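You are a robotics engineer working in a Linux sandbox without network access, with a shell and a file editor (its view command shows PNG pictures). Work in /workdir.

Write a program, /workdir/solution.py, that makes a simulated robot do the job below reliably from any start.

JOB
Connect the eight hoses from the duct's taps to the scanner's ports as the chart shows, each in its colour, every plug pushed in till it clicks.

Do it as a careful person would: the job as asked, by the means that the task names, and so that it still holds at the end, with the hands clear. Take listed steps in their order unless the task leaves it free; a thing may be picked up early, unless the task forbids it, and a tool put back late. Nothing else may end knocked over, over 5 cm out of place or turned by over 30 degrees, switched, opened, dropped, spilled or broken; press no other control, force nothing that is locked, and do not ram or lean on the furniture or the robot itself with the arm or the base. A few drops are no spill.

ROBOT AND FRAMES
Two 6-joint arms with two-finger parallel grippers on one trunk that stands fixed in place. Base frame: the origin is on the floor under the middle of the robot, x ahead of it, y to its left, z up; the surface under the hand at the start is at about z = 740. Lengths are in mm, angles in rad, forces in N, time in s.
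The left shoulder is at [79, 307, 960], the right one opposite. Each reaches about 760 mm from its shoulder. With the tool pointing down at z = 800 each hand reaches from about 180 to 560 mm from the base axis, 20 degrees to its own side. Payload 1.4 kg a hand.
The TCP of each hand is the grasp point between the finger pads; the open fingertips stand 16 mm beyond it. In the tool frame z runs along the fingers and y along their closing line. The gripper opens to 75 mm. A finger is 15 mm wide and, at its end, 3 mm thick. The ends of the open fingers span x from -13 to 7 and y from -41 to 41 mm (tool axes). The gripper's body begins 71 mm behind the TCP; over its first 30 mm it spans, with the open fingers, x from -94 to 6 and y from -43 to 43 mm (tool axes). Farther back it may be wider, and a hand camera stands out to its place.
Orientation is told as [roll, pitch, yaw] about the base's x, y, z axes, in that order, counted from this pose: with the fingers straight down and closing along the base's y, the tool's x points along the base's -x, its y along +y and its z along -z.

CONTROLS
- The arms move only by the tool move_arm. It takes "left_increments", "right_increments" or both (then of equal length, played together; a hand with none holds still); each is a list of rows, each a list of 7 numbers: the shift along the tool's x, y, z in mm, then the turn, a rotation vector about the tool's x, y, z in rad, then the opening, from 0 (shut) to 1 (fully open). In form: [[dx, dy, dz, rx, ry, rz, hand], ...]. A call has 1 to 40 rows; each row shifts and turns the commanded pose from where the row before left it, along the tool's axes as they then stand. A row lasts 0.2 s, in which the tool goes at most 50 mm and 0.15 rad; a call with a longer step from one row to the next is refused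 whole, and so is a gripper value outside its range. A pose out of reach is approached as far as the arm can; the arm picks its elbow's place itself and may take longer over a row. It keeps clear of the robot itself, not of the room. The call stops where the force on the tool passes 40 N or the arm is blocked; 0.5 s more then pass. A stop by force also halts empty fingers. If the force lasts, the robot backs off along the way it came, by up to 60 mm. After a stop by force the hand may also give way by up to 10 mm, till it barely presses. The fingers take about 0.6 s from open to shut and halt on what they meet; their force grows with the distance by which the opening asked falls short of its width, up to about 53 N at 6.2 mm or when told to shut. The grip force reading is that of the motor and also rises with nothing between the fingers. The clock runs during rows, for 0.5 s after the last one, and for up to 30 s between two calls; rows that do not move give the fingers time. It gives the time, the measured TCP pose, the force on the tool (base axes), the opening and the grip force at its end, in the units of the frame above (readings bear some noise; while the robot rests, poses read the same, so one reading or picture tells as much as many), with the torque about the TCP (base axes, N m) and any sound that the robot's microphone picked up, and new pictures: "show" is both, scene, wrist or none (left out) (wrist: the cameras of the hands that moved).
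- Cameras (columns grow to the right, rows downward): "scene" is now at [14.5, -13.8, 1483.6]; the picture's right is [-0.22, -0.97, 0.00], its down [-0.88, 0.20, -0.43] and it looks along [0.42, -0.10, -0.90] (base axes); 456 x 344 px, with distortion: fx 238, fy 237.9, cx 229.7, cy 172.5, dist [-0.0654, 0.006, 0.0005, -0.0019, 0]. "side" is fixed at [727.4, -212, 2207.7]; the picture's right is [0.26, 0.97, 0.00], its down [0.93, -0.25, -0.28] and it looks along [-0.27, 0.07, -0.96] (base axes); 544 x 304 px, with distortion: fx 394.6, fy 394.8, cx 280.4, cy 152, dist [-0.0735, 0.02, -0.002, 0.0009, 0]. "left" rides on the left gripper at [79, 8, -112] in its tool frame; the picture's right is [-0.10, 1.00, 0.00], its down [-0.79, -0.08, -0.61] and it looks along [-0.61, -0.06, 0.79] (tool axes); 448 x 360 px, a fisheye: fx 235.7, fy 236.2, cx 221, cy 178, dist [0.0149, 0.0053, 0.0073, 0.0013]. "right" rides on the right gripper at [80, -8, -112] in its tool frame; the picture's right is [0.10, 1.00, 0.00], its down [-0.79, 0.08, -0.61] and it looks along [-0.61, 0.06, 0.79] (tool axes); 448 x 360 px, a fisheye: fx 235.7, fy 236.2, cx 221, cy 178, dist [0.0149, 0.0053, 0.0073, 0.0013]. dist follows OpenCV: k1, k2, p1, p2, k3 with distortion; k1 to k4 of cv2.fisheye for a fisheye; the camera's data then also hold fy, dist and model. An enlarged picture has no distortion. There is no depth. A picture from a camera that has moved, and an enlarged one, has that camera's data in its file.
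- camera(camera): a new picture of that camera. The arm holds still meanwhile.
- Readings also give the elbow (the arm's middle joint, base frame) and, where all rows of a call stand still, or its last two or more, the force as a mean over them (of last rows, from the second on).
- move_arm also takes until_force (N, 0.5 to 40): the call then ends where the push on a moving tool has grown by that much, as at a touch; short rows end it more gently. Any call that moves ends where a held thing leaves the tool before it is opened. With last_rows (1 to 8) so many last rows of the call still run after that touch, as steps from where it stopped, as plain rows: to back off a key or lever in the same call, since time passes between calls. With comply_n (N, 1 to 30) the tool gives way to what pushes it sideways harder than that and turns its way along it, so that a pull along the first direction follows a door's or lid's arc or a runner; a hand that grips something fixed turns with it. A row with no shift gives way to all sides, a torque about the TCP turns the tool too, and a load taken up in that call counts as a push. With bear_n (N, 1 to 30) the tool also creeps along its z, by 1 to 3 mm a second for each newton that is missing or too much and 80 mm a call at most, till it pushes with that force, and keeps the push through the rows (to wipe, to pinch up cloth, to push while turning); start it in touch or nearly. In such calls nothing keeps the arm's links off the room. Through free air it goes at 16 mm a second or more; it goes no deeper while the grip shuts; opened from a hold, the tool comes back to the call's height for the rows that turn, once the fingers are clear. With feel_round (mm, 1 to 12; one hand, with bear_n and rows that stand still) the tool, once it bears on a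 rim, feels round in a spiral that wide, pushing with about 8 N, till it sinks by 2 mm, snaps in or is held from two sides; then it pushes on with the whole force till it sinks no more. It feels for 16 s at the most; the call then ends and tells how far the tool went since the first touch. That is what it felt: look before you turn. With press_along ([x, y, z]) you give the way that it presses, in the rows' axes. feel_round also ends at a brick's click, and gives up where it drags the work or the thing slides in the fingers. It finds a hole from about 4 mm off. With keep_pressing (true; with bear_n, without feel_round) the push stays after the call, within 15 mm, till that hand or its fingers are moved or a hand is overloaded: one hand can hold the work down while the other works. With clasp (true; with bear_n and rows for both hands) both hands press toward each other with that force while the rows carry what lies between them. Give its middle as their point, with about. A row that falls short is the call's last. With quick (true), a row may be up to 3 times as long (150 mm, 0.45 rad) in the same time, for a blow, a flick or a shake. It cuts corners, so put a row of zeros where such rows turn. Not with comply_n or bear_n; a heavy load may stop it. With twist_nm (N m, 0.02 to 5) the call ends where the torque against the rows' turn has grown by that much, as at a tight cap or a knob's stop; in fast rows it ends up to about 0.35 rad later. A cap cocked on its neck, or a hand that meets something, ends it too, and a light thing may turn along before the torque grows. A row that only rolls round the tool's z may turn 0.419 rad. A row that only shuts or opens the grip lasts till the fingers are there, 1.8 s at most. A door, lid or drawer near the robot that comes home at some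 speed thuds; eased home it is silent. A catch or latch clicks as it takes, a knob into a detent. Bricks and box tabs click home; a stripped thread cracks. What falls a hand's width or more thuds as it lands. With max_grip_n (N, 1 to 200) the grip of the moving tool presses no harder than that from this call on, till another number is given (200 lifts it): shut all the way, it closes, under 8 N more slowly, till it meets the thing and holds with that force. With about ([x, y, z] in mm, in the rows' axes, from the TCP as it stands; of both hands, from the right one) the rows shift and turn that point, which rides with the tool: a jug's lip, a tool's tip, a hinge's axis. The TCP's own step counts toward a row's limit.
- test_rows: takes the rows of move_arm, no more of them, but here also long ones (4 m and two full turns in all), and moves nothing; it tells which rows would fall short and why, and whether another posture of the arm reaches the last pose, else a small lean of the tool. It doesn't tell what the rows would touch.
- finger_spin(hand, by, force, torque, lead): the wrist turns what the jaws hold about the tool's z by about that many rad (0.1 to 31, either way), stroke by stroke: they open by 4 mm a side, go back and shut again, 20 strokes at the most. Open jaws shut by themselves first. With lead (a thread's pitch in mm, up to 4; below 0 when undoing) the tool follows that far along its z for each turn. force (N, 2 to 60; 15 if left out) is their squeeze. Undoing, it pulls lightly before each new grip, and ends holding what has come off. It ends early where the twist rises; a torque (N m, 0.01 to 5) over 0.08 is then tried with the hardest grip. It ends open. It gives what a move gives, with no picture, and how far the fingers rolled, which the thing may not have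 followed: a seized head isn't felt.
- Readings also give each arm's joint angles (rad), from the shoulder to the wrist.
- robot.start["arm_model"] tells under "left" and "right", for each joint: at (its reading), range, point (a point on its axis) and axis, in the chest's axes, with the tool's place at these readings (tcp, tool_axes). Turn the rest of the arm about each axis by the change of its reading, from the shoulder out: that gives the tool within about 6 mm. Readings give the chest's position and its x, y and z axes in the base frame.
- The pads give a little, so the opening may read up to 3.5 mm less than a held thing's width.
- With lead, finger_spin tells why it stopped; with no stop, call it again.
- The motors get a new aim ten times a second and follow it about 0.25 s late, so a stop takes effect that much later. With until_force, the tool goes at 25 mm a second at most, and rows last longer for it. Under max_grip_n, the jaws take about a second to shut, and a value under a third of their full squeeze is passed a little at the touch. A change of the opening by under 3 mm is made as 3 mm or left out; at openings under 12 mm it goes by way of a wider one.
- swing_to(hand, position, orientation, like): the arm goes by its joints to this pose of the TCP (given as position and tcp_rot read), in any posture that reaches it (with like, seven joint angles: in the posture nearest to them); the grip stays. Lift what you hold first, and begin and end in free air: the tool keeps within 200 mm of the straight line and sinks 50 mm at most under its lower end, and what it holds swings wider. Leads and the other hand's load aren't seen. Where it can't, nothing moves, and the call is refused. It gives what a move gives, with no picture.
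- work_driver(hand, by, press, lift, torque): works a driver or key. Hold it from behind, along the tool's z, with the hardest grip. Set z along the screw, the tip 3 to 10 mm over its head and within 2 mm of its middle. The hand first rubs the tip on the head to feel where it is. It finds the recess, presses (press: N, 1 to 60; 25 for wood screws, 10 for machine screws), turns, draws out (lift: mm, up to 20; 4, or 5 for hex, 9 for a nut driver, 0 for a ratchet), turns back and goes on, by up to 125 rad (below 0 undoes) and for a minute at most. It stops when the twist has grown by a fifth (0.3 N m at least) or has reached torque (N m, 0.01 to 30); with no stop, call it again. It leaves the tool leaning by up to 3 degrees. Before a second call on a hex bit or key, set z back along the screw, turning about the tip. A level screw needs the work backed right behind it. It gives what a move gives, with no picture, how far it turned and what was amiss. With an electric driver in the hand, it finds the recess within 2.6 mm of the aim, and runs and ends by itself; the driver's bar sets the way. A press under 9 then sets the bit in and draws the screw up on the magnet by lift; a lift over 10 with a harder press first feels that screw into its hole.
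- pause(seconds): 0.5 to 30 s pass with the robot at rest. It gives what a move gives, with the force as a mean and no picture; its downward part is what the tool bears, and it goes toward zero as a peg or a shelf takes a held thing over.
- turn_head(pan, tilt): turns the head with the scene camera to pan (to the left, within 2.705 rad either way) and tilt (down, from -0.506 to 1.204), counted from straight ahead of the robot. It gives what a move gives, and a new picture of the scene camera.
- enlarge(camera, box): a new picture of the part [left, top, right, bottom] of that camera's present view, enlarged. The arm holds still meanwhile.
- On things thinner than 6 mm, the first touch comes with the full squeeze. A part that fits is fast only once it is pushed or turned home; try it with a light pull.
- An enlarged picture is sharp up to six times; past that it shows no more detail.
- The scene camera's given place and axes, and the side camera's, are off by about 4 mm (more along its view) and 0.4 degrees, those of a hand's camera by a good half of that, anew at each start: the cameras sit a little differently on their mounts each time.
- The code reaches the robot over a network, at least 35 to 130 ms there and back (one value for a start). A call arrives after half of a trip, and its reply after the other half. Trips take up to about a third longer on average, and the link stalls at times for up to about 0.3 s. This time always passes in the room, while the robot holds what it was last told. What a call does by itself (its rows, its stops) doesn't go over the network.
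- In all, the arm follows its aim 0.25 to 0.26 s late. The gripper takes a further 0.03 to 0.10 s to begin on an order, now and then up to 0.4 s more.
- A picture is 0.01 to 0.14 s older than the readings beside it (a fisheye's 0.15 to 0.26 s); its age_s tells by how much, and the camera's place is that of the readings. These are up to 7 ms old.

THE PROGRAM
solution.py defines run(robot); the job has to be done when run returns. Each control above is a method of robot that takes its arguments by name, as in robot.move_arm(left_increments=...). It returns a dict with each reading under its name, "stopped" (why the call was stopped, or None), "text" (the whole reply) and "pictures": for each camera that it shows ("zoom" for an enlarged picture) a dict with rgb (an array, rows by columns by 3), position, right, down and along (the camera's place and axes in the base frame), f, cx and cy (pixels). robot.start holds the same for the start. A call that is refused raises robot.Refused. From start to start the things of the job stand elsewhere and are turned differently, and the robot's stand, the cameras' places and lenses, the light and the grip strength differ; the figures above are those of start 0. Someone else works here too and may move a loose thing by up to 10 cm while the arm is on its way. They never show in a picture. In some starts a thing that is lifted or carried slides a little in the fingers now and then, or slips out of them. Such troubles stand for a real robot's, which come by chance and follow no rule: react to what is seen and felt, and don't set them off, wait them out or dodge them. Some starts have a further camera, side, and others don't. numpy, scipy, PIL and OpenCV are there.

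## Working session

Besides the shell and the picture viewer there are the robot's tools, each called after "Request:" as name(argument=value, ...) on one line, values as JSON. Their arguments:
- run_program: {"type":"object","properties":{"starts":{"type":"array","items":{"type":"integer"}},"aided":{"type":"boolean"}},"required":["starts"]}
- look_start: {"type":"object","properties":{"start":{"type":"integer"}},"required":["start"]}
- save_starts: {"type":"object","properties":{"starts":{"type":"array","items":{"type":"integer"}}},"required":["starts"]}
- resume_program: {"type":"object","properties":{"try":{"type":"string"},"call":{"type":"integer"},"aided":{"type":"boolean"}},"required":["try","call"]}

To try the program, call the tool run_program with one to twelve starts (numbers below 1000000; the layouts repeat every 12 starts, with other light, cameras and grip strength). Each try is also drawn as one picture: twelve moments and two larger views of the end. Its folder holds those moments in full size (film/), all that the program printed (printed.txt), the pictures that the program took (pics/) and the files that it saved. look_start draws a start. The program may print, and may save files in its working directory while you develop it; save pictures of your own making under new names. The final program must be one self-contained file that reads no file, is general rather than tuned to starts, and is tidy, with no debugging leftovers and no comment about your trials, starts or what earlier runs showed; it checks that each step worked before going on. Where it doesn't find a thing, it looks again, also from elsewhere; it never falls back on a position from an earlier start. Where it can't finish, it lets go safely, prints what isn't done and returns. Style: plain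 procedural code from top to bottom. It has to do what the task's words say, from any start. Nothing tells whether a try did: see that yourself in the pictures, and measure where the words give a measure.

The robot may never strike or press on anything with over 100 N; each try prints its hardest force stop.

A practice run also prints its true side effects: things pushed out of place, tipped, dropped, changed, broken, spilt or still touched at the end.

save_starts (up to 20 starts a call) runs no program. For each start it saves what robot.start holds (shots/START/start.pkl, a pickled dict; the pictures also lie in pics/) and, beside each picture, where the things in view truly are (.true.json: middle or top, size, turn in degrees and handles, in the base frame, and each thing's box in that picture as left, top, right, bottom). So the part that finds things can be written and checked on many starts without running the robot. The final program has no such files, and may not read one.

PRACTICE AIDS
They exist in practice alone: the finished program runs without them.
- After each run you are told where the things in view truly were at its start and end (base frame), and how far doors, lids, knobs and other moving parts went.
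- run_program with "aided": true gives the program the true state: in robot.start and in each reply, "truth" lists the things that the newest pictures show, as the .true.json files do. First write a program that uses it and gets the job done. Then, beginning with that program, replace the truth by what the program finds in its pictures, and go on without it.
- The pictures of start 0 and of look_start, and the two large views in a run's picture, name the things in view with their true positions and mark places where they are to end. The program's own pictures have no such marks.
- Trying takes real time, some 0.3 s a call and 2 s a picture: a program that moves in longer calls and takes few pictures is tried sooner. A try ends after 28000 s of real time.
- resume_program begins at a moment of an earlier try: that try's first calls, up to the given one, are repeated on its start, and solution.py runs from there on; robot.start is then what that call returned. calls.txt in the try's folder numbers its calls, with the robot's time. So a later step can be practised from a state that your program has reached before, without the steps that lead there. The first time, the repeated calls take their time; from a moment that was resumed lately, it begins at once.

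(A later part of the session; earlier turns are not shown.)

```bash
cd /workdir && ls src dev runs | head -150 && wc -l src/*.py
```

```text
dev:
base0.py
build.py
drive0.py
e1.py
e10.py
e11.py
e12.py
e13.py
e14.py
e15.py
e16.py
e17.py
e18.py
e19.py
e2.py
e20.py
e21.py
e22.py
e23.py
e24.py
e25.py
e26.py
e27.py
e28.py
e3.py
e30.py
e31.py
e32.py
e33.py
e4.py
e5.py
e6.py
e7.py
e8.py
e9.py
ed.py
ent.py
hang.py
lag.py
mk.sh
mot0.py
o1.py
o10.py
o11.py
o12.py
o13.py
o14.py
o15.py
o16.py
o17.py
o18.py
o19.py
o2.py
o20.py
o21.py
o3.py
o4.py
o5.py
o6.py
o7.py
o8.py
o9.py
off.py
picof.py
pin.py
pk.py
rig.npy
show.sh
src_v1
src_v2
src_v3
sum.py
t1.py
t10.py
t11.py
t12.py
t2.py
t3.py
t4.py
t5.py
t6.py
t7.py
t8.py
t9.py
views.py

runs:
002_start9
003_start0
004_start0
005_start0
006_start12
006_start13
006_start14
006_start15
006_start16
006_start17
006_start18
006_start19
006_start20
006_start21
006_start22
006_start23
007_start0
008_start0
008_start5
009_start0
010_start0
011_start0
012_start0
012_start3
012_start7
013_start24
013_start25
013_start26
013_start27
013_start28
013_start29
013_start30
013_start31
013_start32
013_start33
013_start34
013_start35
014_start2
016_start0
017_start0
018_start0
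019_start0
020_start0
021_start0
022_start0
023_start0
024_start0
024_start3
024_start8
025_start0
026_start3
027_start3
028_start3
029_start3
030_start3
031_start0
031_start3
031_start4
031_start9
032_start8
033_start4
034_start4
   73 src/dev.py
  134 src/p1_geom.py
  293 src/p2_motion.py
  142 src/p3_rig.py
  195 src/p4_plugs.py
   72 src/p5_plates.py
  204 src/p6_grips.py
  309 src/p7_table.py
  325 src/p8_insert.py
  142 src/p9_main.py
 1889 total
```

```bash
cd /workdir && cat src/p1_geom.py src/p2_motion.py
```

```text
"""Connects the eight test hoses from the duct's taps to the scanner's ports.

The head camera finds the rig and reads the chart. One hand picks a hose up by a plug, the other
takes the plug that hangs down, and each hand aims its plug by its own camera and pushes it home.
Lengths are in mm, angles in rad unless a name or comment says degrees.
"""
import itertools

import cv2
import numpy as np
from scipy.optimize import linear_sum_assignment
from scipy.spatial.transform import Rotation

SIDE = {"left": 1, "right": -1}
OTHER = {"left": "right", "right": "left"}
UP = np.array([0.0, 0.0, 1.0])
TABLE = 740.0

# The rig, in its own frame: origin on the table under the middle of the port row, x toward the duct.
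PORTS = {str(i + 1): np.array([0.0, 147.0 - 42 * i, 40.0]) for i in range(8)}
TAPS = {name: np.array([168.0, y, 108.0])
        for name, y in zip("ABCDEFGH", (175, 135, 95, 55, -55, -95, -135, -175))}
HOLES = {**PORTS, **TAPS}
# The flat tops that hold the holes: the holes' names and the bounds in x and y.
PLATES = {"scanner": ("12345678", (-42, 16, -171, 171)),
          "red": ("ABCD", (138.5, 178, 39, 191)),
          "blue": ("EFGH", (138.5, 178, -191, -39))}


# ---------------------------------------------------------------- geometry

def unit(v):
    v = np.asarray(v, float)
    return v / np.linalg.norm(v)


def turn(vector):
    """Rotation matrix of a rotation vector."""
    return cv2.Rodrigues(np.asarray(vector, float))[0]


def turn_vector(matrix):
    return Rotation.from_matrix(matrix).as_rotvec()


def turn_onto(a, b):
    """The smallest rotation that takes direction a to direction b."""
    axis = np.cross(a, b)
    return turn(axis / max(np.linalg.norm(axis), 1e-9) * np.arctan2(np.linalg.norm(axis), np.dot(a, b)))


def angle_between(a, b):
    """In degrees."""
    return np.degrees(np.arctan2(np.linalg.norm(np.cross(a, b)), np.dot(a, b)))


def level(degrees):
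    """The horizontal direction with this bearing."""
    return np.array([np.cos(np.radians(degrees)), np.sin(np.radians(degrees)), 0.0])


def tool_axes(heading, tilt):
    """Tool axes with the fingers leaning by tilt toward heading (degrees); the camera is on the other side."""
    return turn(UP * np.radians(heading)) @ turn([0, -np.radians(tilt), 0]) @ np.diag([-1.0, 1.0, -1.0])


def camera_axes(pic):
    return np.array([pic["right"], pic["down"], pic["along"]], float).T


def project(pic, points):
    """Pixels at which a picture shows these points."""
    c = (np.asarray(points, float) - np.asarray(pic["position"], float)) @ camera_axes(pic)
    k = pic.get("dist")
    if pic.get("model") == "fisheye":
        r = np.maximum(np.hypot(c[..., 0], c[..., 1]), 1e-9)
        t = np.arctan2(r, c[..., 2])
        scale = t * (1 + k[0] * t**2 + k[1] * t**4 + k[2] * t**6 + k[3] * t**8) / r
        x, y = c[..., 0] * scale, c[..., 1] * scale
    else:
        depth = np.maximum(c[..., 2], 1e-3)
        x, y = c[..., 0] / depth, c[..., 1] / depth
        if k is not None:
            r2 = np.minimum(x * x + y * y, 3.0)
            radial = 1 + k[0] * r2 + k[1] * r2**2 + k[4] * r2**3
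            x, y = (x * radial + 2 * k[2] * x * y + k[3] * (r2 + 2 * x * x),
                    y * radial + 2 * k[3] * x * y + k[2] * (r2 + 2 * y * y))
    return np.stack([pic["f"] * x + pic["cx"], pic.get("fy", pic["f"]) * y + pic["cy"]], -1)


def sight_line(pic, pixel):
    """Direction in which an enlarged (undistorted) picture looks at this pixel."""
    x, y = (pixel[0] - pic["cx"]) / pic["f"], (pixel[1] - pic["cy"]) / pic.get("fy", pic["f"])
    return unit(camera_axes(pic) @ [x, y, 1.0])


def sample(image, pixels):
    """The image's values at these pixels (rows by columns by 2); zero outside."""
    pixels = np.clip(pixels, -9999, 9999).astype(np.float32)
    return cv2.remap(image.astype(np.float32), pixels[..., 0], pixels[..., 1], cv2.INTER_LINEAR)


def grid(bounds, step, z):
    """Points of a level plane; rows run along x and columns along y."""
    x, y = np.meshgrid(np.arange(bounds[0], bounds[1] + step / 2, step),
                       np.arange(bounds[2], bounds[3] + step / 2, step), indexing="ij")
    return np.stack([x, y, np.full_like(x, z, dtype=float)], -1)


def placed(frame, points):
    """Points given in a frame (origin, axes), in the base frame."""
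    return frame[0] + np.asarray(points, float) @ frame[1].T


def solve(residuals, x, scale, pull, rounds=10):
    """Gauss-Newton from x. Residuals well over scale count for little; pull draws x toward zero."""
    for _ in range(rounds):
        here = residuals(x)
        slopes = np.array([(residuals(x + d) - here) / 0.02 for d in np.eye(len(x)) * 0.02])
        weighted = slopes / (1 + (here / scale)**2) / len(here)
        step = np.linalg.solve(weighted @ slopes.T + pull**2 * np.eye(len(x)), weighted @ here + pull**2 * x)
        x = x - step / max(abs(step).max(), 1)
        if abs(step).max() < 0.01:
            break
    return x


def blur(image, sigma):
    return cv2.GaussianBlur(image, (0, 0), sigma)


def disc(diameter):
    return cv2.getStructuringElement(cv2.MORPH_ELLIPSE, (diameter, diameter))


# ---------------------------------------------------------------- the arms

# Joints, in this order: bearing, shoulder, elbow bend, wrist pitch, wrist yaw, roll.
LOW = np.array([-2.5, -1.53, 0.15, -1.53, -1.53, -2.05])
HIGH = np.array([2.5, 2.05, 2.81, 1.53, 1.53, 2.05])
UPPER_ARM, FOREARM, WRIST_LINK, WRIST_TO_TCP = 263.9, 252.1, 74.0, np.array([44.0, 0.0, 166.3])
STIFFNESS = np.array([80.0, 80.0, 80.0, 10.0, 10.0, 10.0])          # N m per rad
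FRICTION = np.array([0.0045, 0.009, 0.008, 0.010, 0.006, 0.006])    # lead at which a joint starts to move

LINK = {}     # the robot and its newest readings
STATE = {}    # what the program has commanded and found out


class Trouble(Exception):
    """A step has failed."""


def call(control, **arguments):
    try:
        reply = getattr(LINK["robot"], control)(**arguments)
    except LINK["robot"].Refused as refusal:
        raise Trouble(f"{control} was refused: {refusal}") from None
    dev_call(control, arguments, reply)  # DEV
    if "left_position" in reply:
        LINK["readings"] = reply
    return reply


def reading(hand, name):
    return LINK["readings"][f"{hand}_{name}"]


def pose(hand):
    """The measured place and axes of the tool."""
    axes = Rotation.from_euler("xyz", reading(hand, "tcp_rot")).as_matrix() @ np.diag([-1.0, 1.0, -1.0])
    return np.array(reading(hand, "position"), float), axes


def arm_base(hand):
    return np.array([60.0, 300.0 * SIDE[hand], 960.0])


def arm_pose(hand, q):
    """The tool's place and axes at these joint angles."""
    ahead = level(np.degrees(q[0]))
    pitch = q[1] + q[2] + q[3] + 0.24
    upper, fore, link, normal = (np.sin(a) * ahead + np.cos(a) * UP
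                                 for a in (q[1], q[1] + q[2], pitch, pitch - np.pi / 2))
    z = np.cos(q[4]) * link + np.sin(q[4]) * np.array([-ahead[1], ahead[0], 0.0])
    x = -turn(-z * q[5]) @ normal
    axes = np.column_stack([x, np.cross(z, x), z])
    wrist = arm_base(hand) + 20 * ahead + UPPER_ARM * upper + FOREARM * fore + WRIST_LINK * link
    return wrist + axes @ WRIST_TO_TCP, axes


def arm_joints(hand, position, axes):
    """The joint angles for a tool pose; out of reach, the elbow comes out straight."""
    wrist = position - axes @ WRIST_TO_TCP - arm_base(hand)
    bearing = np.arctan2(wrist[1], wrist[0])
    ahead = level(np.degrees(bearing))
    z = axes[:, 2]
    pitch = np.arctan2(z @ ahead, z[2]) % (2 * np.pi)
    out, high = wrist @ ahead - 20 - WRIST_LINK * np.sin(pitch), wrist[2] - WRIST_LINK * np.cos(pitch)
    bend = np.arccos(np.clip((out**2 + high**2 - UPPER_ARM**2 - FOREARM**2) / (2 * UPPER_ARM * FOREARM), -1, 1))
    shoulder = np.arctan2(out, high) - np.arctan2(FOREARM * np.sin(bend), UPPER_ARM + FOREARM * np.cos(bend))
    normal = np.sin(pitch) * UP - np.cos(pitch) * ahead
    yaw = np.arcsin(np.clip(z[1] * ahead[0] - z[0] * ahead[1], -1, 1))
    roll = np.arctan2(-normal @ axes[:, 1], -normal @ axes[:, 0])
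    return np.array([bearing, shoulder, bend, pitch - shoulder - bend - 0.24, yaw, roll])


def joints(hand):
    return arm_joints(hand, *pose(hand))


def slack(hand, position, axes):
    """How far the nearest joint is from its limit in this pose; below zero it is out of reach."""
    q = arm_joints(hand, position, axes)
    return min((q - LOW).min(), (HIGH - q).min())


def jacobian(hand, q, point):
    """How a point that rides with the tool moves, in mm per rad of each joint (3 by 6)."""
    position, axes = arm_pose(hand, q)
    local = axes.T @ (point - position)
    return np.column_stack([(placed(arm_pose(hand, q + d), local) - point) / 1e-4 for d in np.eye(6) * 1e-4])


def rows_between(hand, before, after, count):
    """So many rows of move_arm that lead the commanded joints from one aim to the next."""
    poses = [arm_pose(hand, q) for q in np.linspace(before, after, count + 1)]
    return [[*map(float, r0.T @ (p1 - p0)), *map(float, turn_vector(r0.T @ r1)), STATE["opening"][hand]]
            for (p0, r0), (p1, r1) in zip(poses, poses[1:])]


def play(aims, **options):
    """Leads the commanded joints of one or both hands through lists of aims, one row each if they are near."""
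    rows = {hand: [] for hand in aims}
    longest = np.array([44, 0.135]) * (3 if options.get("quick") else 1)
    for k in range(len(next(iter(aims.values())))):
        for count in itertools.count(1):
            steps = {hand: rows_between(hand, ([STATE["aim"][hand]] + aims[hand])[k], aims[hand][k], count) for hand in aims}
            if (np.linalg.norm(np.array(list(steps.values()))[..., :6].reshape(-1, 2, 3), axis=2) <= longest).all():
                break
        rows = {hand: rows[hand] + steps[hand] for hand in aims}
    for first in range(0, len(next(iter(rows.values()))), 40):
        reply = call("move_arm", **{f"{hand}_increments": rows[hand][first:first + 40] for hand in aims}, **options)
        if reply["stopped"]:
            STATE["aim"] = {hand: joints(hand) for hand in SIDE}
            return reply
        if "out of reach" in reply["text"]:
            STATE["aim"].update({hand: joints(hand) + STATE["sag"][hand] for hand in aims})
            return {**reply, "stopped": "out of reach"}
    STATE["aim"].update({hand: aims[hand][-1] for hand in aims})
    return reply


def move(goals, speed=170.0, **options):
    """Moves hands straight to their goals (place, axes), each joint's command leading by its friction and sag."""
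    if any(slack(hand, *goal) < min(0, slack(hand, *pose(hand))) for hand, goal in goals.items()):
        raise Trouble("a place is out of reach")
    starts = {hand: pose(hand) for hand in goals}
    turns = {hand: turn_vector(starts[hand][1].T @ goals[hand][1]) for hand in goals}
    length = max(max(np.linalg.norm(goals[hand][0] - starts[hand][0]), 300 * np.linalg.norm(turns[hand]))
                 for hand in goals)
    shares = np.linspace(0, 1, int(length / (0.2 * speed)) + 2)
    aims, begins, ways = {}, {}, {}
    for hand, (position, axes) in starts.items():
        path = np.array([arm_joints(hand, position + s * (goals[hand][0] - position), axes @ turn(s * turns[hand]))
                         for s in shares])
        if (path[1:] < LOW).any() or (path[1:] > HIGH).any() or abs(np.diff(path, axis=0)).max() > 0.5:
            path = np.linspace(path[0], path[-1], len(shares))
        way = np.clip(np.diff(path, axis=0) / 0.001, -1, 1)
        aims[hand] = list(np.clip(path[1:] + STATE["sag"][hand] + way * FRICTION, LOW, HIGH))
        aims[hand] += aims[hand][-1:] * 2
        begins[hand], ways[hand] = path[0], way[-1]
    reply = play(aims, **options)
    for hand in goals:
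        if not reply["stopped"]:
            note_sag(hand, begins[hand], ways[hand])
        dev_move(hand, goals[hand])  # DEV
    return reply


def note_sag(hand, before, way):
    """Learns from a move by how much the joints rest off their command, friction aside."""
    q = joints(hand)
    lag = STATE["aim"][hand] - q
    sag = STATE["sag"][hand]
    moved = (abs(q - before) > 0.003) & (abs(way) == 1)
    sag = np.where(moved, sag + 0.7 * (lag - way * FRICTION - sag), np.clip(sag, lag - FRICTION, lag + FRICTION))
    STATE["sag"][hand] = np.clip(sag, -0.03, 0.03)


def grip(hand, opening):
    """Sets the fingers' opening (mm) and returns the width that they come to."""
    STATE["opening"][hand] = opening / 75
    play({hand: [STATE["aim"][hand]]})
    return reading(hand, "grip_width")


def arm_bearing(hand, position):
    """The bearing (degrees) of a place from the arm's base."""
    away = position - arm_base(hand)
    return np.degrees(np.arctan2(away[1], away[0]))


def in_line(hand, position, tilt, roll=0.0):
    """A pose in which the tool leans away from the arm's base by tilt and is rolled clockwise by roll (degrees)."""
    position = np.array(position, float)
    return position, tool_axes(arm_bearing(hand, position), tilt) @ turn(UP * np.radians(roll))


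def shifted(hand, way):
    """The present pose, shifted as far along this way as the arm reaches."""
    position, axes = pose(hand)
    shares = [share for share in np.linspace(0, 1, 21) if slack(hand, position + share * way, axes) > 0.05]
    return position + max(shares, default=0.0) * way, axes


def rise(hand, height):
    """The pose straight above the present one, as near to this height as the arm reaches."""
    return shifted(hand, UP * max(height - pose(hand)[0][2], 0))


def park(*hands):
    """Takes hands up and out to their sides, out of the head camera's view, and gives them a known command."""
    homes = {hand: in_line(hand, (190, 560 * SIDE[hand], 1020), 15) for hand in hands}
    homes = {hand: home for hand, home in homes.items() if np.linalg.norm(home[0] - pose(hand)[0]) > 20}
    lifts = {hand: rise(hand, 1010) for hand in homes if pose(hand)[0][2] < 980}
    for goals in (lifts, homes):
        if goals:
            move(goals, 220)
    for hand, (position, axes) in homes.items():
        angles = Rotation.from_matrix(axes @ np.diag([-1.0, 1.0, -1.0])).as_euler("xyz")
        call("swing_to", hand=hand, position=position.tolist(), orientation=angles.tolist())
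        STATE["aim"][hand] = arm_joints(hand, position, axes)
        STATE["sag"][hand] = np.zeros(6)
        log("  parked", hand, np.round(1000 * (STATE["aim"][hand] - joints(hand))))  # DEV


# ---------------------------------------------------------------- taking pictures

def turn_head(pan, tilt):
    STATE["head"] = call("turn_head", pan=float(pan), tilt=float(tilt))["pictures"]["scene"]
    return balanced("scene", STATE["head"])


def balanced(camera, pic):
    """A picture without its camera's colour cast and mounting error."""
    shift = pose(camera)[1] @ STATE["mount error"][camera] if camera in SIDE else 0.0
    return {**pic, "rgb": pic["rgb"] * STATE["gains"][camera], "position": np.array(pic["position"], float) + shift}


def hand_camera(hand):
    """The hand camera's data where the hand now is, without a picture."""
    position, axes = pose(hand)
    lens, place, mount = STATE["mount"][hand]
    right, down, along = (axes @ mount).T
    return {**lens, "position": position + axes @ (place + STATE["mount error"][hand]),
            "right": right, "down": down, "along": along}


def close_up(camera, points, margin=0.0):
    """An enlarged picture that holds these points with a margin (mm) round them."""
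    view = STATE["head"] if camera == "scene" else hand_camera(camera)
    full = np.array(view["rgb"].shape[1::-1], float)
    shape = full / full[0] if camera == "scene" else np.ones(2)
    points = np.reshape(points, (-1, 1, 3)) + margin * np.r_[camera_axes(view).T[:2], -camera_axes(view).T[:2]]
    pixels = np.clip(project(view, points.reshape(-1, 3)), 0, full)
    size = shape * min(max(full[0] / 6, *(np.ptp(pixels, axis=0) / shape)), (full / shape).min())
    corner = np.clip((pixels.min(0) + pixels.max(0) - size) / 2, 0, full - size)
    reply = call("enlarge", camera=camera, box=[int(v) for v in (*corner, *(corner + size))])
    return balanced(camera, reply["pictures"]["zoom"])


def note_cast(camera, pic):
    """Takes the light parts of a picture, which are mostly table, for grey."""
    pixels = pic["rgb"].reshape(-1, 3).astype(np.float32)
    light = pixels[(pixels.sum(1) >= np.percentile(pixels.sum(1), 50)) & (pixels.max(1) < 250)]
    grey = np.median(light / light.mean(1, keepdims=True), axis=0) if len(light) > 100 else np.ones(3)
    STATE["gains"][camera] = STATE["gains"][camera] / np.clip(grey, 0.8, 1.2).astype(np.float32)


def calibrate(hand):
    """Finds where a hand's camera truly sits from its view of the open fingertips against the table."""
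    tool, tip = pose(hand), np.array([5.0, 39.5, 16.0])
    pic = close_up(hand, placed(tool, [tip, tip * (1, -1, 1)]), 19)
    note_cast(hand, pic)
    wedge = np.ones((70, 70), np.float32)
    cv2.fillPoly(wedge, [np.array([[45, 15], [53, 17], [62, 57], [61, 70], [3, 70], [39, 18]])], 0)
    window = tip + grid((-15, 15, -15, 15), 0.2, 0)[..., :2] @ [[-0.82, 0, -0.57], [0, -1, 0]] + (-4, 2, -3)
    across, sums = [], []
    for side in ((1, 1, 1), (1, -1, 1)):
        bright = sample(pic["rgb"].max(axis=2), project(pic, placed(tool, window * side)))
        dark = np.percentile(bright[bright > 0], 12)
        cell, score = peak(cv2.matchTemplate(np.clip(bright, dark, 1.5 * dark + 20), blur(wedge, 1.5),
                                             cv2.TM_CCOEFF_NORMED))
        if score < 0.6:
            return False
        seen = placed(tool, sample(window, (cell[::-1] + (45, 15))[None, None])[0, 0] * side)
        ray = tool[1].T @ unit(seen - pic["position"])
        across.append(np.eye(3) - np.outer(ray, ray))
        sums.append(across[-1] @ (tip * side))
    error = np.linalg.solve(sum(across), sum(sums)) - STATE["mount"][hand][1]
    log("mount", hand, error, STATE["gains"][hand])  # DEV
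    if np.linalg.norm(error) < 10:
        STATE["mount error"][hand] = error
    return np.linalg.norm(error) < 10


def begin(robot):
    """Takes the robot over and calibrates its cameras."""
    LINK.update(robot=robot, readings=robot.start)
    STATE.update({"aim": {}, "sag": {}, "opening": {}, "mount": {}, "mount error": {}, "held": {},
                  "gains": {camera: np.ones(3, np.float32) for camera in ("scene", *SIDE)},
                  "hole offset": {hand: 8 * UP for hand in SIDE}, "free spot": {hand: (420, 60) for hand in SIDE},
                  "done": [], "in seal": [], "clicked": set(), "failed at": []})
    note_cast("scene", robot.start["pictures"]["scene"])
    for hand in SIDE:
        position, axes = pose(hand)
        pic = robot.start["pictures"][hand]
        STATE["aim"][hand] = joints(hand)
        STATE["sag"][hand] = np.zeros(6)
        STATE["opening"][hand] = 1.0
        STATE["mount"][hand] = (pic, axes.T @ (pic["position"] - position), axes.T @ camera_axes(pic))
        STATE["mount error"][hand] = np.zeros(3)
    hands = list(SIDE)
    for x, y in ((340, 430), (300, 480), (380, 400)):
        if hands:
            move({hand: in_line(hand, (x, y * SIDE[hand], 950), 0) for hand in hands})
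        hands = [hand for hand in hands if not calibrate(hand)]
```

```bash
cd /workdir && cat src/p7_table.py
```

```text
# ---------------------------------------------------------------- hoses on the table

def box(x, y, z):
    return np.array(list(itertools.product(x, y, z)), float)


def arches():
    """Boxes, in the rig's frame, round the hoses that are already connected."""
    return [box((-12, 180), (min(TAPS[tap][1], PORTS[port][1]) - 12, max(TAPS[tap][1], PORTS[port][1]) + 12), (40, 195))
            for tap, port, _ in STATE["done"]]


SCANNER, DUCT = box((-48, 20), (-180, 180), (0, 42)), box((120, 200), (-238, 238), (0, 110))
CHART = box((265, 420), (-222, 222), (0, 350))
CAMERA = box((67, 95), (-20, 20), (-128, -100))
FINGERTIP = np.array([-1.0, 0.0, 16.0])


def gripper(opening):
    """Points on the wedge-shaped fingers and on the gripper's body, in the tool's frame."""
    fingers = [box((back, 5), (-opening / 2 - thick, opening / 2 + thick), (z,))
               for back, thick, z in ((-8, 3, 16), (-30, 10, -8), (-52, 17, -31), (-92, 26, -55))]
    return np.vstack([*fingers, box((-94, -45, 6), (-43, 0, 43), (-80,)), box((-74, -14), (-30, 30), (-120, -170))])


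def reaches(hand, position, axes, room=0.08):
    """Whether the hand gets to a pose with room to spare in its joints, clear of the robot's platform."""
    points = placed((position, axes), np.vstack([gripper(20), STATE["mount"][hand][1]]))
    points[-1, 0] -= 27
    on_platform = (points[:, 0] < 165) & (abs(points[:, 1]) < 450) & (points[:, 2] < 915)
    return slack(hand, position, axes) >= room and not on_platform.any()


def clears_rig(position, axes, margin):
    """Whether the open hand can come straight down to a pose and stay so far (mm) from the rig."""
    origin, rig_axes = STATE["frame"]["scanner"]
    local = (placed((position, axes), np.vstack([gripper(36), CAMERA])) - origin) @ rig_axes
    local = np.vstack([local, local + 35 * UP, local + 70 * UP])
    return not any(((local > solid.min(0) - margin) & (local < solid.max(0) + margin)).all(axis=1).any()
                   for solid in (SCANNER, DUCT, CHART, *arches()))


def is_free(hand, position, axes):
    """Whether the hand can come down to a pose, even if that turns out to lie a little nearer or farther off."""
    nearer, farther = position - (18, 10 * SIDE[hand], 0), position + 12 * level(arm_bearing(hand, position))
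    return (reaches(hand, position, axes) and clears_rig(position, axes, 6) and reaches(hand, nearer, axes, -1)
            and all(reaches(hand, farther + height * UP, axes, 0.02) for height in (0, 70)))


def beside_rig(hand, distance, x=0.0, z=LYING):
    """The place that lies so far to a hand's side of the rig's middle, x beyond the port row and at height z."""
    return placed(STATE["frame"]["scanner"], (x, SIDE[hand] * distance, 0)) * (1, 1, 0) + z * UP


def top_view(rgb, eye, bounds, colour):
    """A picture of these bounds of the table, one pixel to the mm, with its share of a hose colour outside the rig."""
    view = {"rgb": rgb, "share": colour_share(rgb, colour, 1), "position": eye, "right": (0, 1, 0), "down": (1, 0, 0),
            "along": (0, 0, -1), "f": eye[2] - LYING, "cx": eye[1] - bounds[2], "cy": eye[0] - bounds[0]}
    for solid in (box((132, 184), (-199, 199), (70, 110)), CHART, *arches()) if eye[2] > 1300 else ():
        outline = cv2.convexHull(project(view, placed(STATE["frame"]["scanner"], solid)).astype(np.int32))
        cv2.fillConvexPoly(view["share"], outline, 0)
    return view


def on_table(view, pixel):
    return view["position"] + (pixel[1] - view["cy"], pixel[0] - view["cx"], -view["f"])


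def survey(hand, colour):
    """The head camera's view of the table on a hand's side of the rig."""
    bounds = (150, 790, *np.sort(np.round([beside_rig(hand, 110)[1], beside_rig(hand, 640)[1]])))
    eye = turn_head(np.arctan2(np.mean(bounds[2:]), 400), 0.95)["position"]
    return top_view(head_view(grid(bounds, 1, LYING), 2, 2), eye, bounds, colour)


def failures_near(point):
    return sum(np.linalg.norm(point[:2] - place[:2]) < 30 for place in STATE["failed at"])


def grasp_pose(plug, skew, lean):
    """The tool pose that takes a lying plug, leaning (degrees) toward its pin."""
    axes = tool_axes(np.degrees(np.arctan2(-plug[1][1, 0], -plug[1][0, 0])) + skew, -lean)
    return plug[0] - axes @ TABLE_GRIP, axes


def best_plug(hand, view):
    """The easiest way to take a lying plug, as (cost, plug, skew of the hand, opening); None if none can be taken."""
    thick = cv2.morphologyEx(view["share"], cv2.MORPH_OPEN, disc(9))
    choices = []
    for (plug, misfit), skew in itertools.product(lying_plugs(view, [3, 3, 0.01, 0.01, 0.01, 15]), (0, -6, 6, -12, 12)):
        if is_free(hand, *grasp_pose(plug, skew, 35)):
            behind = placed((plug[0], turn(UP * np.radians(skew)) @ plug[1]), grid((-130, -30, -45, 45), 1, 0))
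            under_hand = sample(thick, project(view, behind)).sum() / 330
            cost = 3 * under_hand + 8 * misfit + (skew / 12)**2 + 2.5 * failures_near(plug[0])
            for opening in (33, 27):
                lane = grid((-24, 12, 11, opening / 2 + 10), 1, -4)
                beside = sample(view["share"], project(view, placed(plug, np.vstack([lane, lane * (1, -1, 1)])))).sum() / 37
                choices.append((cost + beside + (33 - opening) / 12, plug, skew, opening))
    dev_choices(hand, view, choices)  # DEV
    return min(choices, key=lambda choice: choice[0], default=None)


def come_over(hand, tool, height):
    """Brings the open hand to this height over a pose on the table, from above."""
    lifts = [lift for lift in (60, 30, 0) if not lift or slack(hand, tool[0] + UP * (height + lift), tool[1]) > 0.03]
    carry({hand: (tool[0] + UP * (height + lifts[0]), tool[1])})
    carry({hand: (tool[0] + UP * height, tool[1])}, 120)


def find_lying(hand, colour, expected, reach):
    """A lying plug as the hand's camera sees it, within reach (mm) of where it is expected."""
    pic = close_up(hand, expected[0], reach + 24)
    found = [(np.linalg.norm((plug[0] - expected[0])[:2]), plug)
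             for plug, _ in lying_plugs(coloured(pic, colour, expected[0]), [4, 4, 5, 4, 4, 15])
             if angle_between(plug[1][:, 0], expected[1][:, 0]) < 30]
    distance, plug = min(found, key=lambda item: item[0], default=(np.inf, None))
    if distance > reach:
        raise Trouble("the plug is not where it was seen")
    quality = 0  # DEV
    if reach < 20:
        plug, quality = sharpened(pic, plug)
    dev_plug("lying", hand, pic, plug, 0, quality)  # DEV
    return plug


def touch_down(hand, tool):
    """Lowers a hand slowly to a pose at which it may meet the table; the lag of its joints then says nothing of their sag."""
    sag = STATE["sag"][hand]
    move({hand: tool}, 45)
    STATE["sag"][hand] = sag


def feel_down(hand):
    """Lowers a hand by steps of its shoulder till the fingertips rest on the table."""
    step = 0.016 * np.eye(6)[1]
    for _ in range(6):
        tip = placed(pose(hand), FINGERTIP)
        free_fall = -jacobian(hand, joints(hand), tip)[2] @ step
        play({hand: [STATE["aim"][hand] + step] * 2})
        log("  feel", round(free_fall, 1), (placed(pose(hand), FINGERTIP) - tip).round(1), round(placed(pose(hand), FINGERTIP)[2], 1))  # DEV
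        if (tip - placed(pose(hand), FINGERTIP))[2] < 0.5 * free_fall:
            return


def pick_plug(hand, colour, plug, skew, opening):
    """Takes a lying plug, looking at it again on the way down. If the hand comes to rest on something, it leans less."""
    STATE["opening"][hand] = 50 / 75
    come_over(hand, grasp_pose(plug, skew, 35), 70)
    plug = find_lying(hand, colour, plug, 34)
    STATE["opening"][hand] = opening / 75
    lean, correction = 35, np.zeros(3)
    for tries in range(5):
        position, axes = grasp_pose(plug, skew, lean)
        if not clears_rig(position, axes, -5):
            raise Trouble("the plug lies too near the rig")
        carry({hand: (position + correction + 20 * UP, axes)}, 100)
        if tries:
            touch_down(hand, (position + correction, axes))
        plug = find_lying(hand, colour, plug, 16)
        off, pin = pose(hand)[1].T @ (plug[0] - pose(hand)[0]) - TABLE_GRIP, pose(hand)[1].T @ plug[1][:, 0]
        if abs(off @ PIN_WAY) < 3.3 + 0.3 * tries and abs(off[1]) < opening / 2 - 8 and off @ SIGHT < 3.2 + 0.4 * tries:
            if close_on(hand, plug):
                return
            raise Trouble("the fingers did not close on the plug")
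        if tries:
            correction += 0.7 * (position - pose(hand)[0]) * (1, 1, 0)
            lean = max(lean - 3 * (off @ SIGHT > 3.5), 28)
        else:
            lean = np.clip(np.degrees(np.arctan2(pin[0], pin[2])) - 20, 28, 39)
        while lean > 33 and not reaches(hand, *grasp_pose(plug, skew, lean), 0.04):
            lean -= 1
    raise Trouble("the fingers do not get down to the plug")


def hose_pieces(view):
    """Short straight pieces of hose in a view of the table: how crowded each is, its middle and its bearing."""
    scores = []
    for bearing in range(0, 180, 15):
        along, across, _ = abs(np.moveaxis(grid((-28, 28, -28, 28), 1, 0) @ turn(UP * np.radians(bearing)), -1, 0))
        line, lanes = (along < 9) & (across < 1.8), (along < 12) & (across > 7) & (across < 22)
        scores.append(cv2.filter2D(view["share"], -1, line / line.sum() - 3 * lanes / lanes.sum()))
    score, bearings = np.max(scores, axis=0), 15 * np.argmax(scores, axis=0)
    pieces = []
    for row, column in sorted(np.argwhere(score > 0.4), key=lambda cell: -score[tuple(cell)]):
        middle = on_table(view, (column, row))
        if all(np.linalg.norm(middle - piece[1]) > 9 for piece in pieces):
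            pieces.append((1 - score[row, column], middle, bearings[row, column]))
    return pieces


def best_pinch(hand, view):
    """The best way to take a hose itself, close behind a plug: its cost, the place, the tool's axes and the way to the plug."""
    plugs = [on_table(view, pixel) for pixel, _ in lumps(view["share"], 5.5)]
    choices = []
    for (crowding, middle, bearing), turned in itertools.product(hose_pieces(view), (0, 180)):
        way = level(bearing + turned)
        from_plug = min([abs(np.linalg.norm(plug - middle) - 85) / 35 + angle_between(plug - middle, way) / 20
                         for plug in plugs] + [4])
        cost = 3 * crowding + from_plug + 2 * failures_near(middle)
        for back, skew, tilt in itertools.product((0, 180), (0, -15, 15, -30, 30), (10, -10, 25, 38, 46)):
            choices.append((cost + (skew / 25)**2 + abs(tilt - 10) / 30, middle, bearing + turned + back + skew, tilt, way))
    for cost, middle, heading, tilt, way in sorted(choices, key=lambda choice: choice[0]):
        axes = tool_axes(heading, tilt)
        if is_free(hand, middle - 14 * UP - axes @ FINGERTIP, axes):
            dev_pinch(view, middle, heading, tilt, cost)  # DEV
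            return cost, middle, axes, way
    return None


def pinch_hose(hand, colour, middle, axes):
    """Takes a hose itself, with the fingertips resting lightly on the table."""
    STATE["opening"][hand] = 30 / 75
    come_over(hand, (middle - axes @ FINGERTIP, axes), 45)
    bounds = np.round(np.repeat(middle[:2], 2)) + (-50, 50, -50, 50)
    pic = close_up(hand, middle, 55)
    view = top_view(sample(pic["rgb"], project(pic, grid(bounds, 1, LYING))), pic["position"], bounds, colour)
    pieces = [piece[1] for piece in hose_pieces(view) if abs(level(piece[2]) @ axes[:, 1]) < 0.75]
    if not pieces or min(np.linalg.norm(piece - middle) for piece in pieces) > 25:
        raise Trouble("the hose is not where it was seen")
    middle = min(pieces, key=lambda piece: np.linalg.norm(piece - middle))
    carry({hand: (middle + 8 * UP - axes @ FINGERTIP, axes)}, 80)
    touch_down(hand, (middle - 10 * UP - axes @ FINGERTIP, axes))
    feel_down(hand)
    grip(hand, 0)
    log("pinched", reading(hand, "grip_width"), placed(pose(hand), FINGERTIP) - middle)  # DEV
    carry({hand: rise(hand, pose(hand)[0][2] + 40)}, 100)
    if not grips(hand):
        raise Trouble("the fingers did not close on the hose")


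def joined_to(view, middle):
    """The coloured patch in a view of the table to which a point belongs."""
    labels = cv2.connectedComponents((view["share"] > 0.5).astype(np.uint8))[1]
    label = labels[tuple(np.round(project(view, middle)).astype(int)[::-1])]
    return ((labels == label) & (labels > 0)).astype(np.float32)


def bend_side(view, middle, way):
    """1 if the hose that is taken here bends round to the left of the way to its plug, else -1."""
    behind = grid((-100, -10, -50, 50), 1, 0)
    seen = sample(joined_to(view, middle), project(view, placed((middle, plug_axes(way, UP)), behind)))
    return 1 if (seen * behind[..., 1]).sum() > 0 else -1


def crosswise(hand, place, plug_ahead):
    """A pose at this place that holds a pinched hose square to the arm, the plug beside the fingers pointing inward."""
    sign = -1 if plug_ahead else 1
    poses = [(place, tool_axes(arm_bearing(hand, place) + sign * SIDE[hand] * turned, sign * tilt))
             for turned in (88, 70, 50) for tilt in (10, 25, 0, 40)]
    return next((tool for tool in poses if reaches(hand, *tool)), in_line(hand, place, 55))


def lay_down(hand, plug_ahead=False, bend=0):
    """Lays the hose that a hand holds beside the rig, going sideways as it does so in order to spread the two ends.

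    A hose that is still low down is first drawn out from the rig.
    """
    STATE["held"].pop(hand, None)
    distance, x = STATE["free spot"][hand]
    aside = SIDE[hand] * bend
    first = beside_rig(hand, distance, x, 850) if pose(hand)[0][2] < 850 else beside_rig(hand, 350, x, 1220)
    for place in (first, beside_rig(hand, distance - 40, x + 90 * aside, 990), beside_rig(hand, distance, x - 30 * aside, 778)):
        move({hand: crosswise(hand, place, plug_ahead)}, 140)
    grip(hand, 45)
    move({hand: rise(hand, 900)})


def free_spot(hand, view, middle):
    """Where the hose that is taken here is best laid down again: how far to the side, and how far beyond the port row."""
    own = joined_to(view, middle)
    others = view["share"] * (1 - own * (own.sum() < 3000))

    def cost(spot):
        place, plug = beside_rig(hand, *spot), beside_rig(hand, spot[0] - 90, spot[1])
        covered = [sample(others, project(view, area)).sum()
                   for area in (place + grid((-75, 75, -110, 110), 1, 0), plug + grid((-60, 60, -45, 45), 1, 0))]
        return covered[0] + 2 * covered[1] + 4 * np.linalg.norm((plug - (380, 300 * SIDE[hand], 0))[:2])
    return min(itertools.product((385, 420, 455), range(20, 201, 20)), key=cost)


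def pick_up(near, colour):
    """Picks a hose of this colour up by a plug. If no plug lies well, or only the very fingertips get it, a hose is laid anew."""
    park(*SIDE)
    for hand in (near, OTHER[near]):
        view = survey(hand, colour)
        plug = best_plug(hand, view)
        pinch = best_pinch(hand, view) if plug is None or plug[0] > 5 else None
        if pinch is not None and (plug is None or pinch[0] + 4 < plug[0]):
            _, middle, axes, way = pinch
            STATE["failed at"].append(middle)
            STATE["free spot"][hand] = free_spot(hand, view, middle)
            log("spot", STATE["free spot"][hand], bend_side(view, middle, way))  # DEV
            pinch_hose(hand, colour, middle, axes)
            lay_down(hand, way @ axes[:, 0] < 0, bend_side(view, middle, way))
            return
        if plug is not None:
            STATE["failed at"].append(plug[1][0])
            STATE["free spot"][hand] = free_spot(hand, view, plug[1][0])
            pick_plug(hand, colour, *plug[1:])
            carry({hand: rise(hand, pose(hand)[0][2] + 110)}, 100)
            inspect(hand, colour)
            middle, axes = STATE["held"][hand]
            if middle @ SIGHT > 15.6 or abs(axes[1, 0]) > 0.045:
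                log("NOTE shallow grip")  # DEV
                lay_down(hand)
            STATE["failed at"].clear()
            return
    raise Trouble(f"no {colour} hose can be taken")
```

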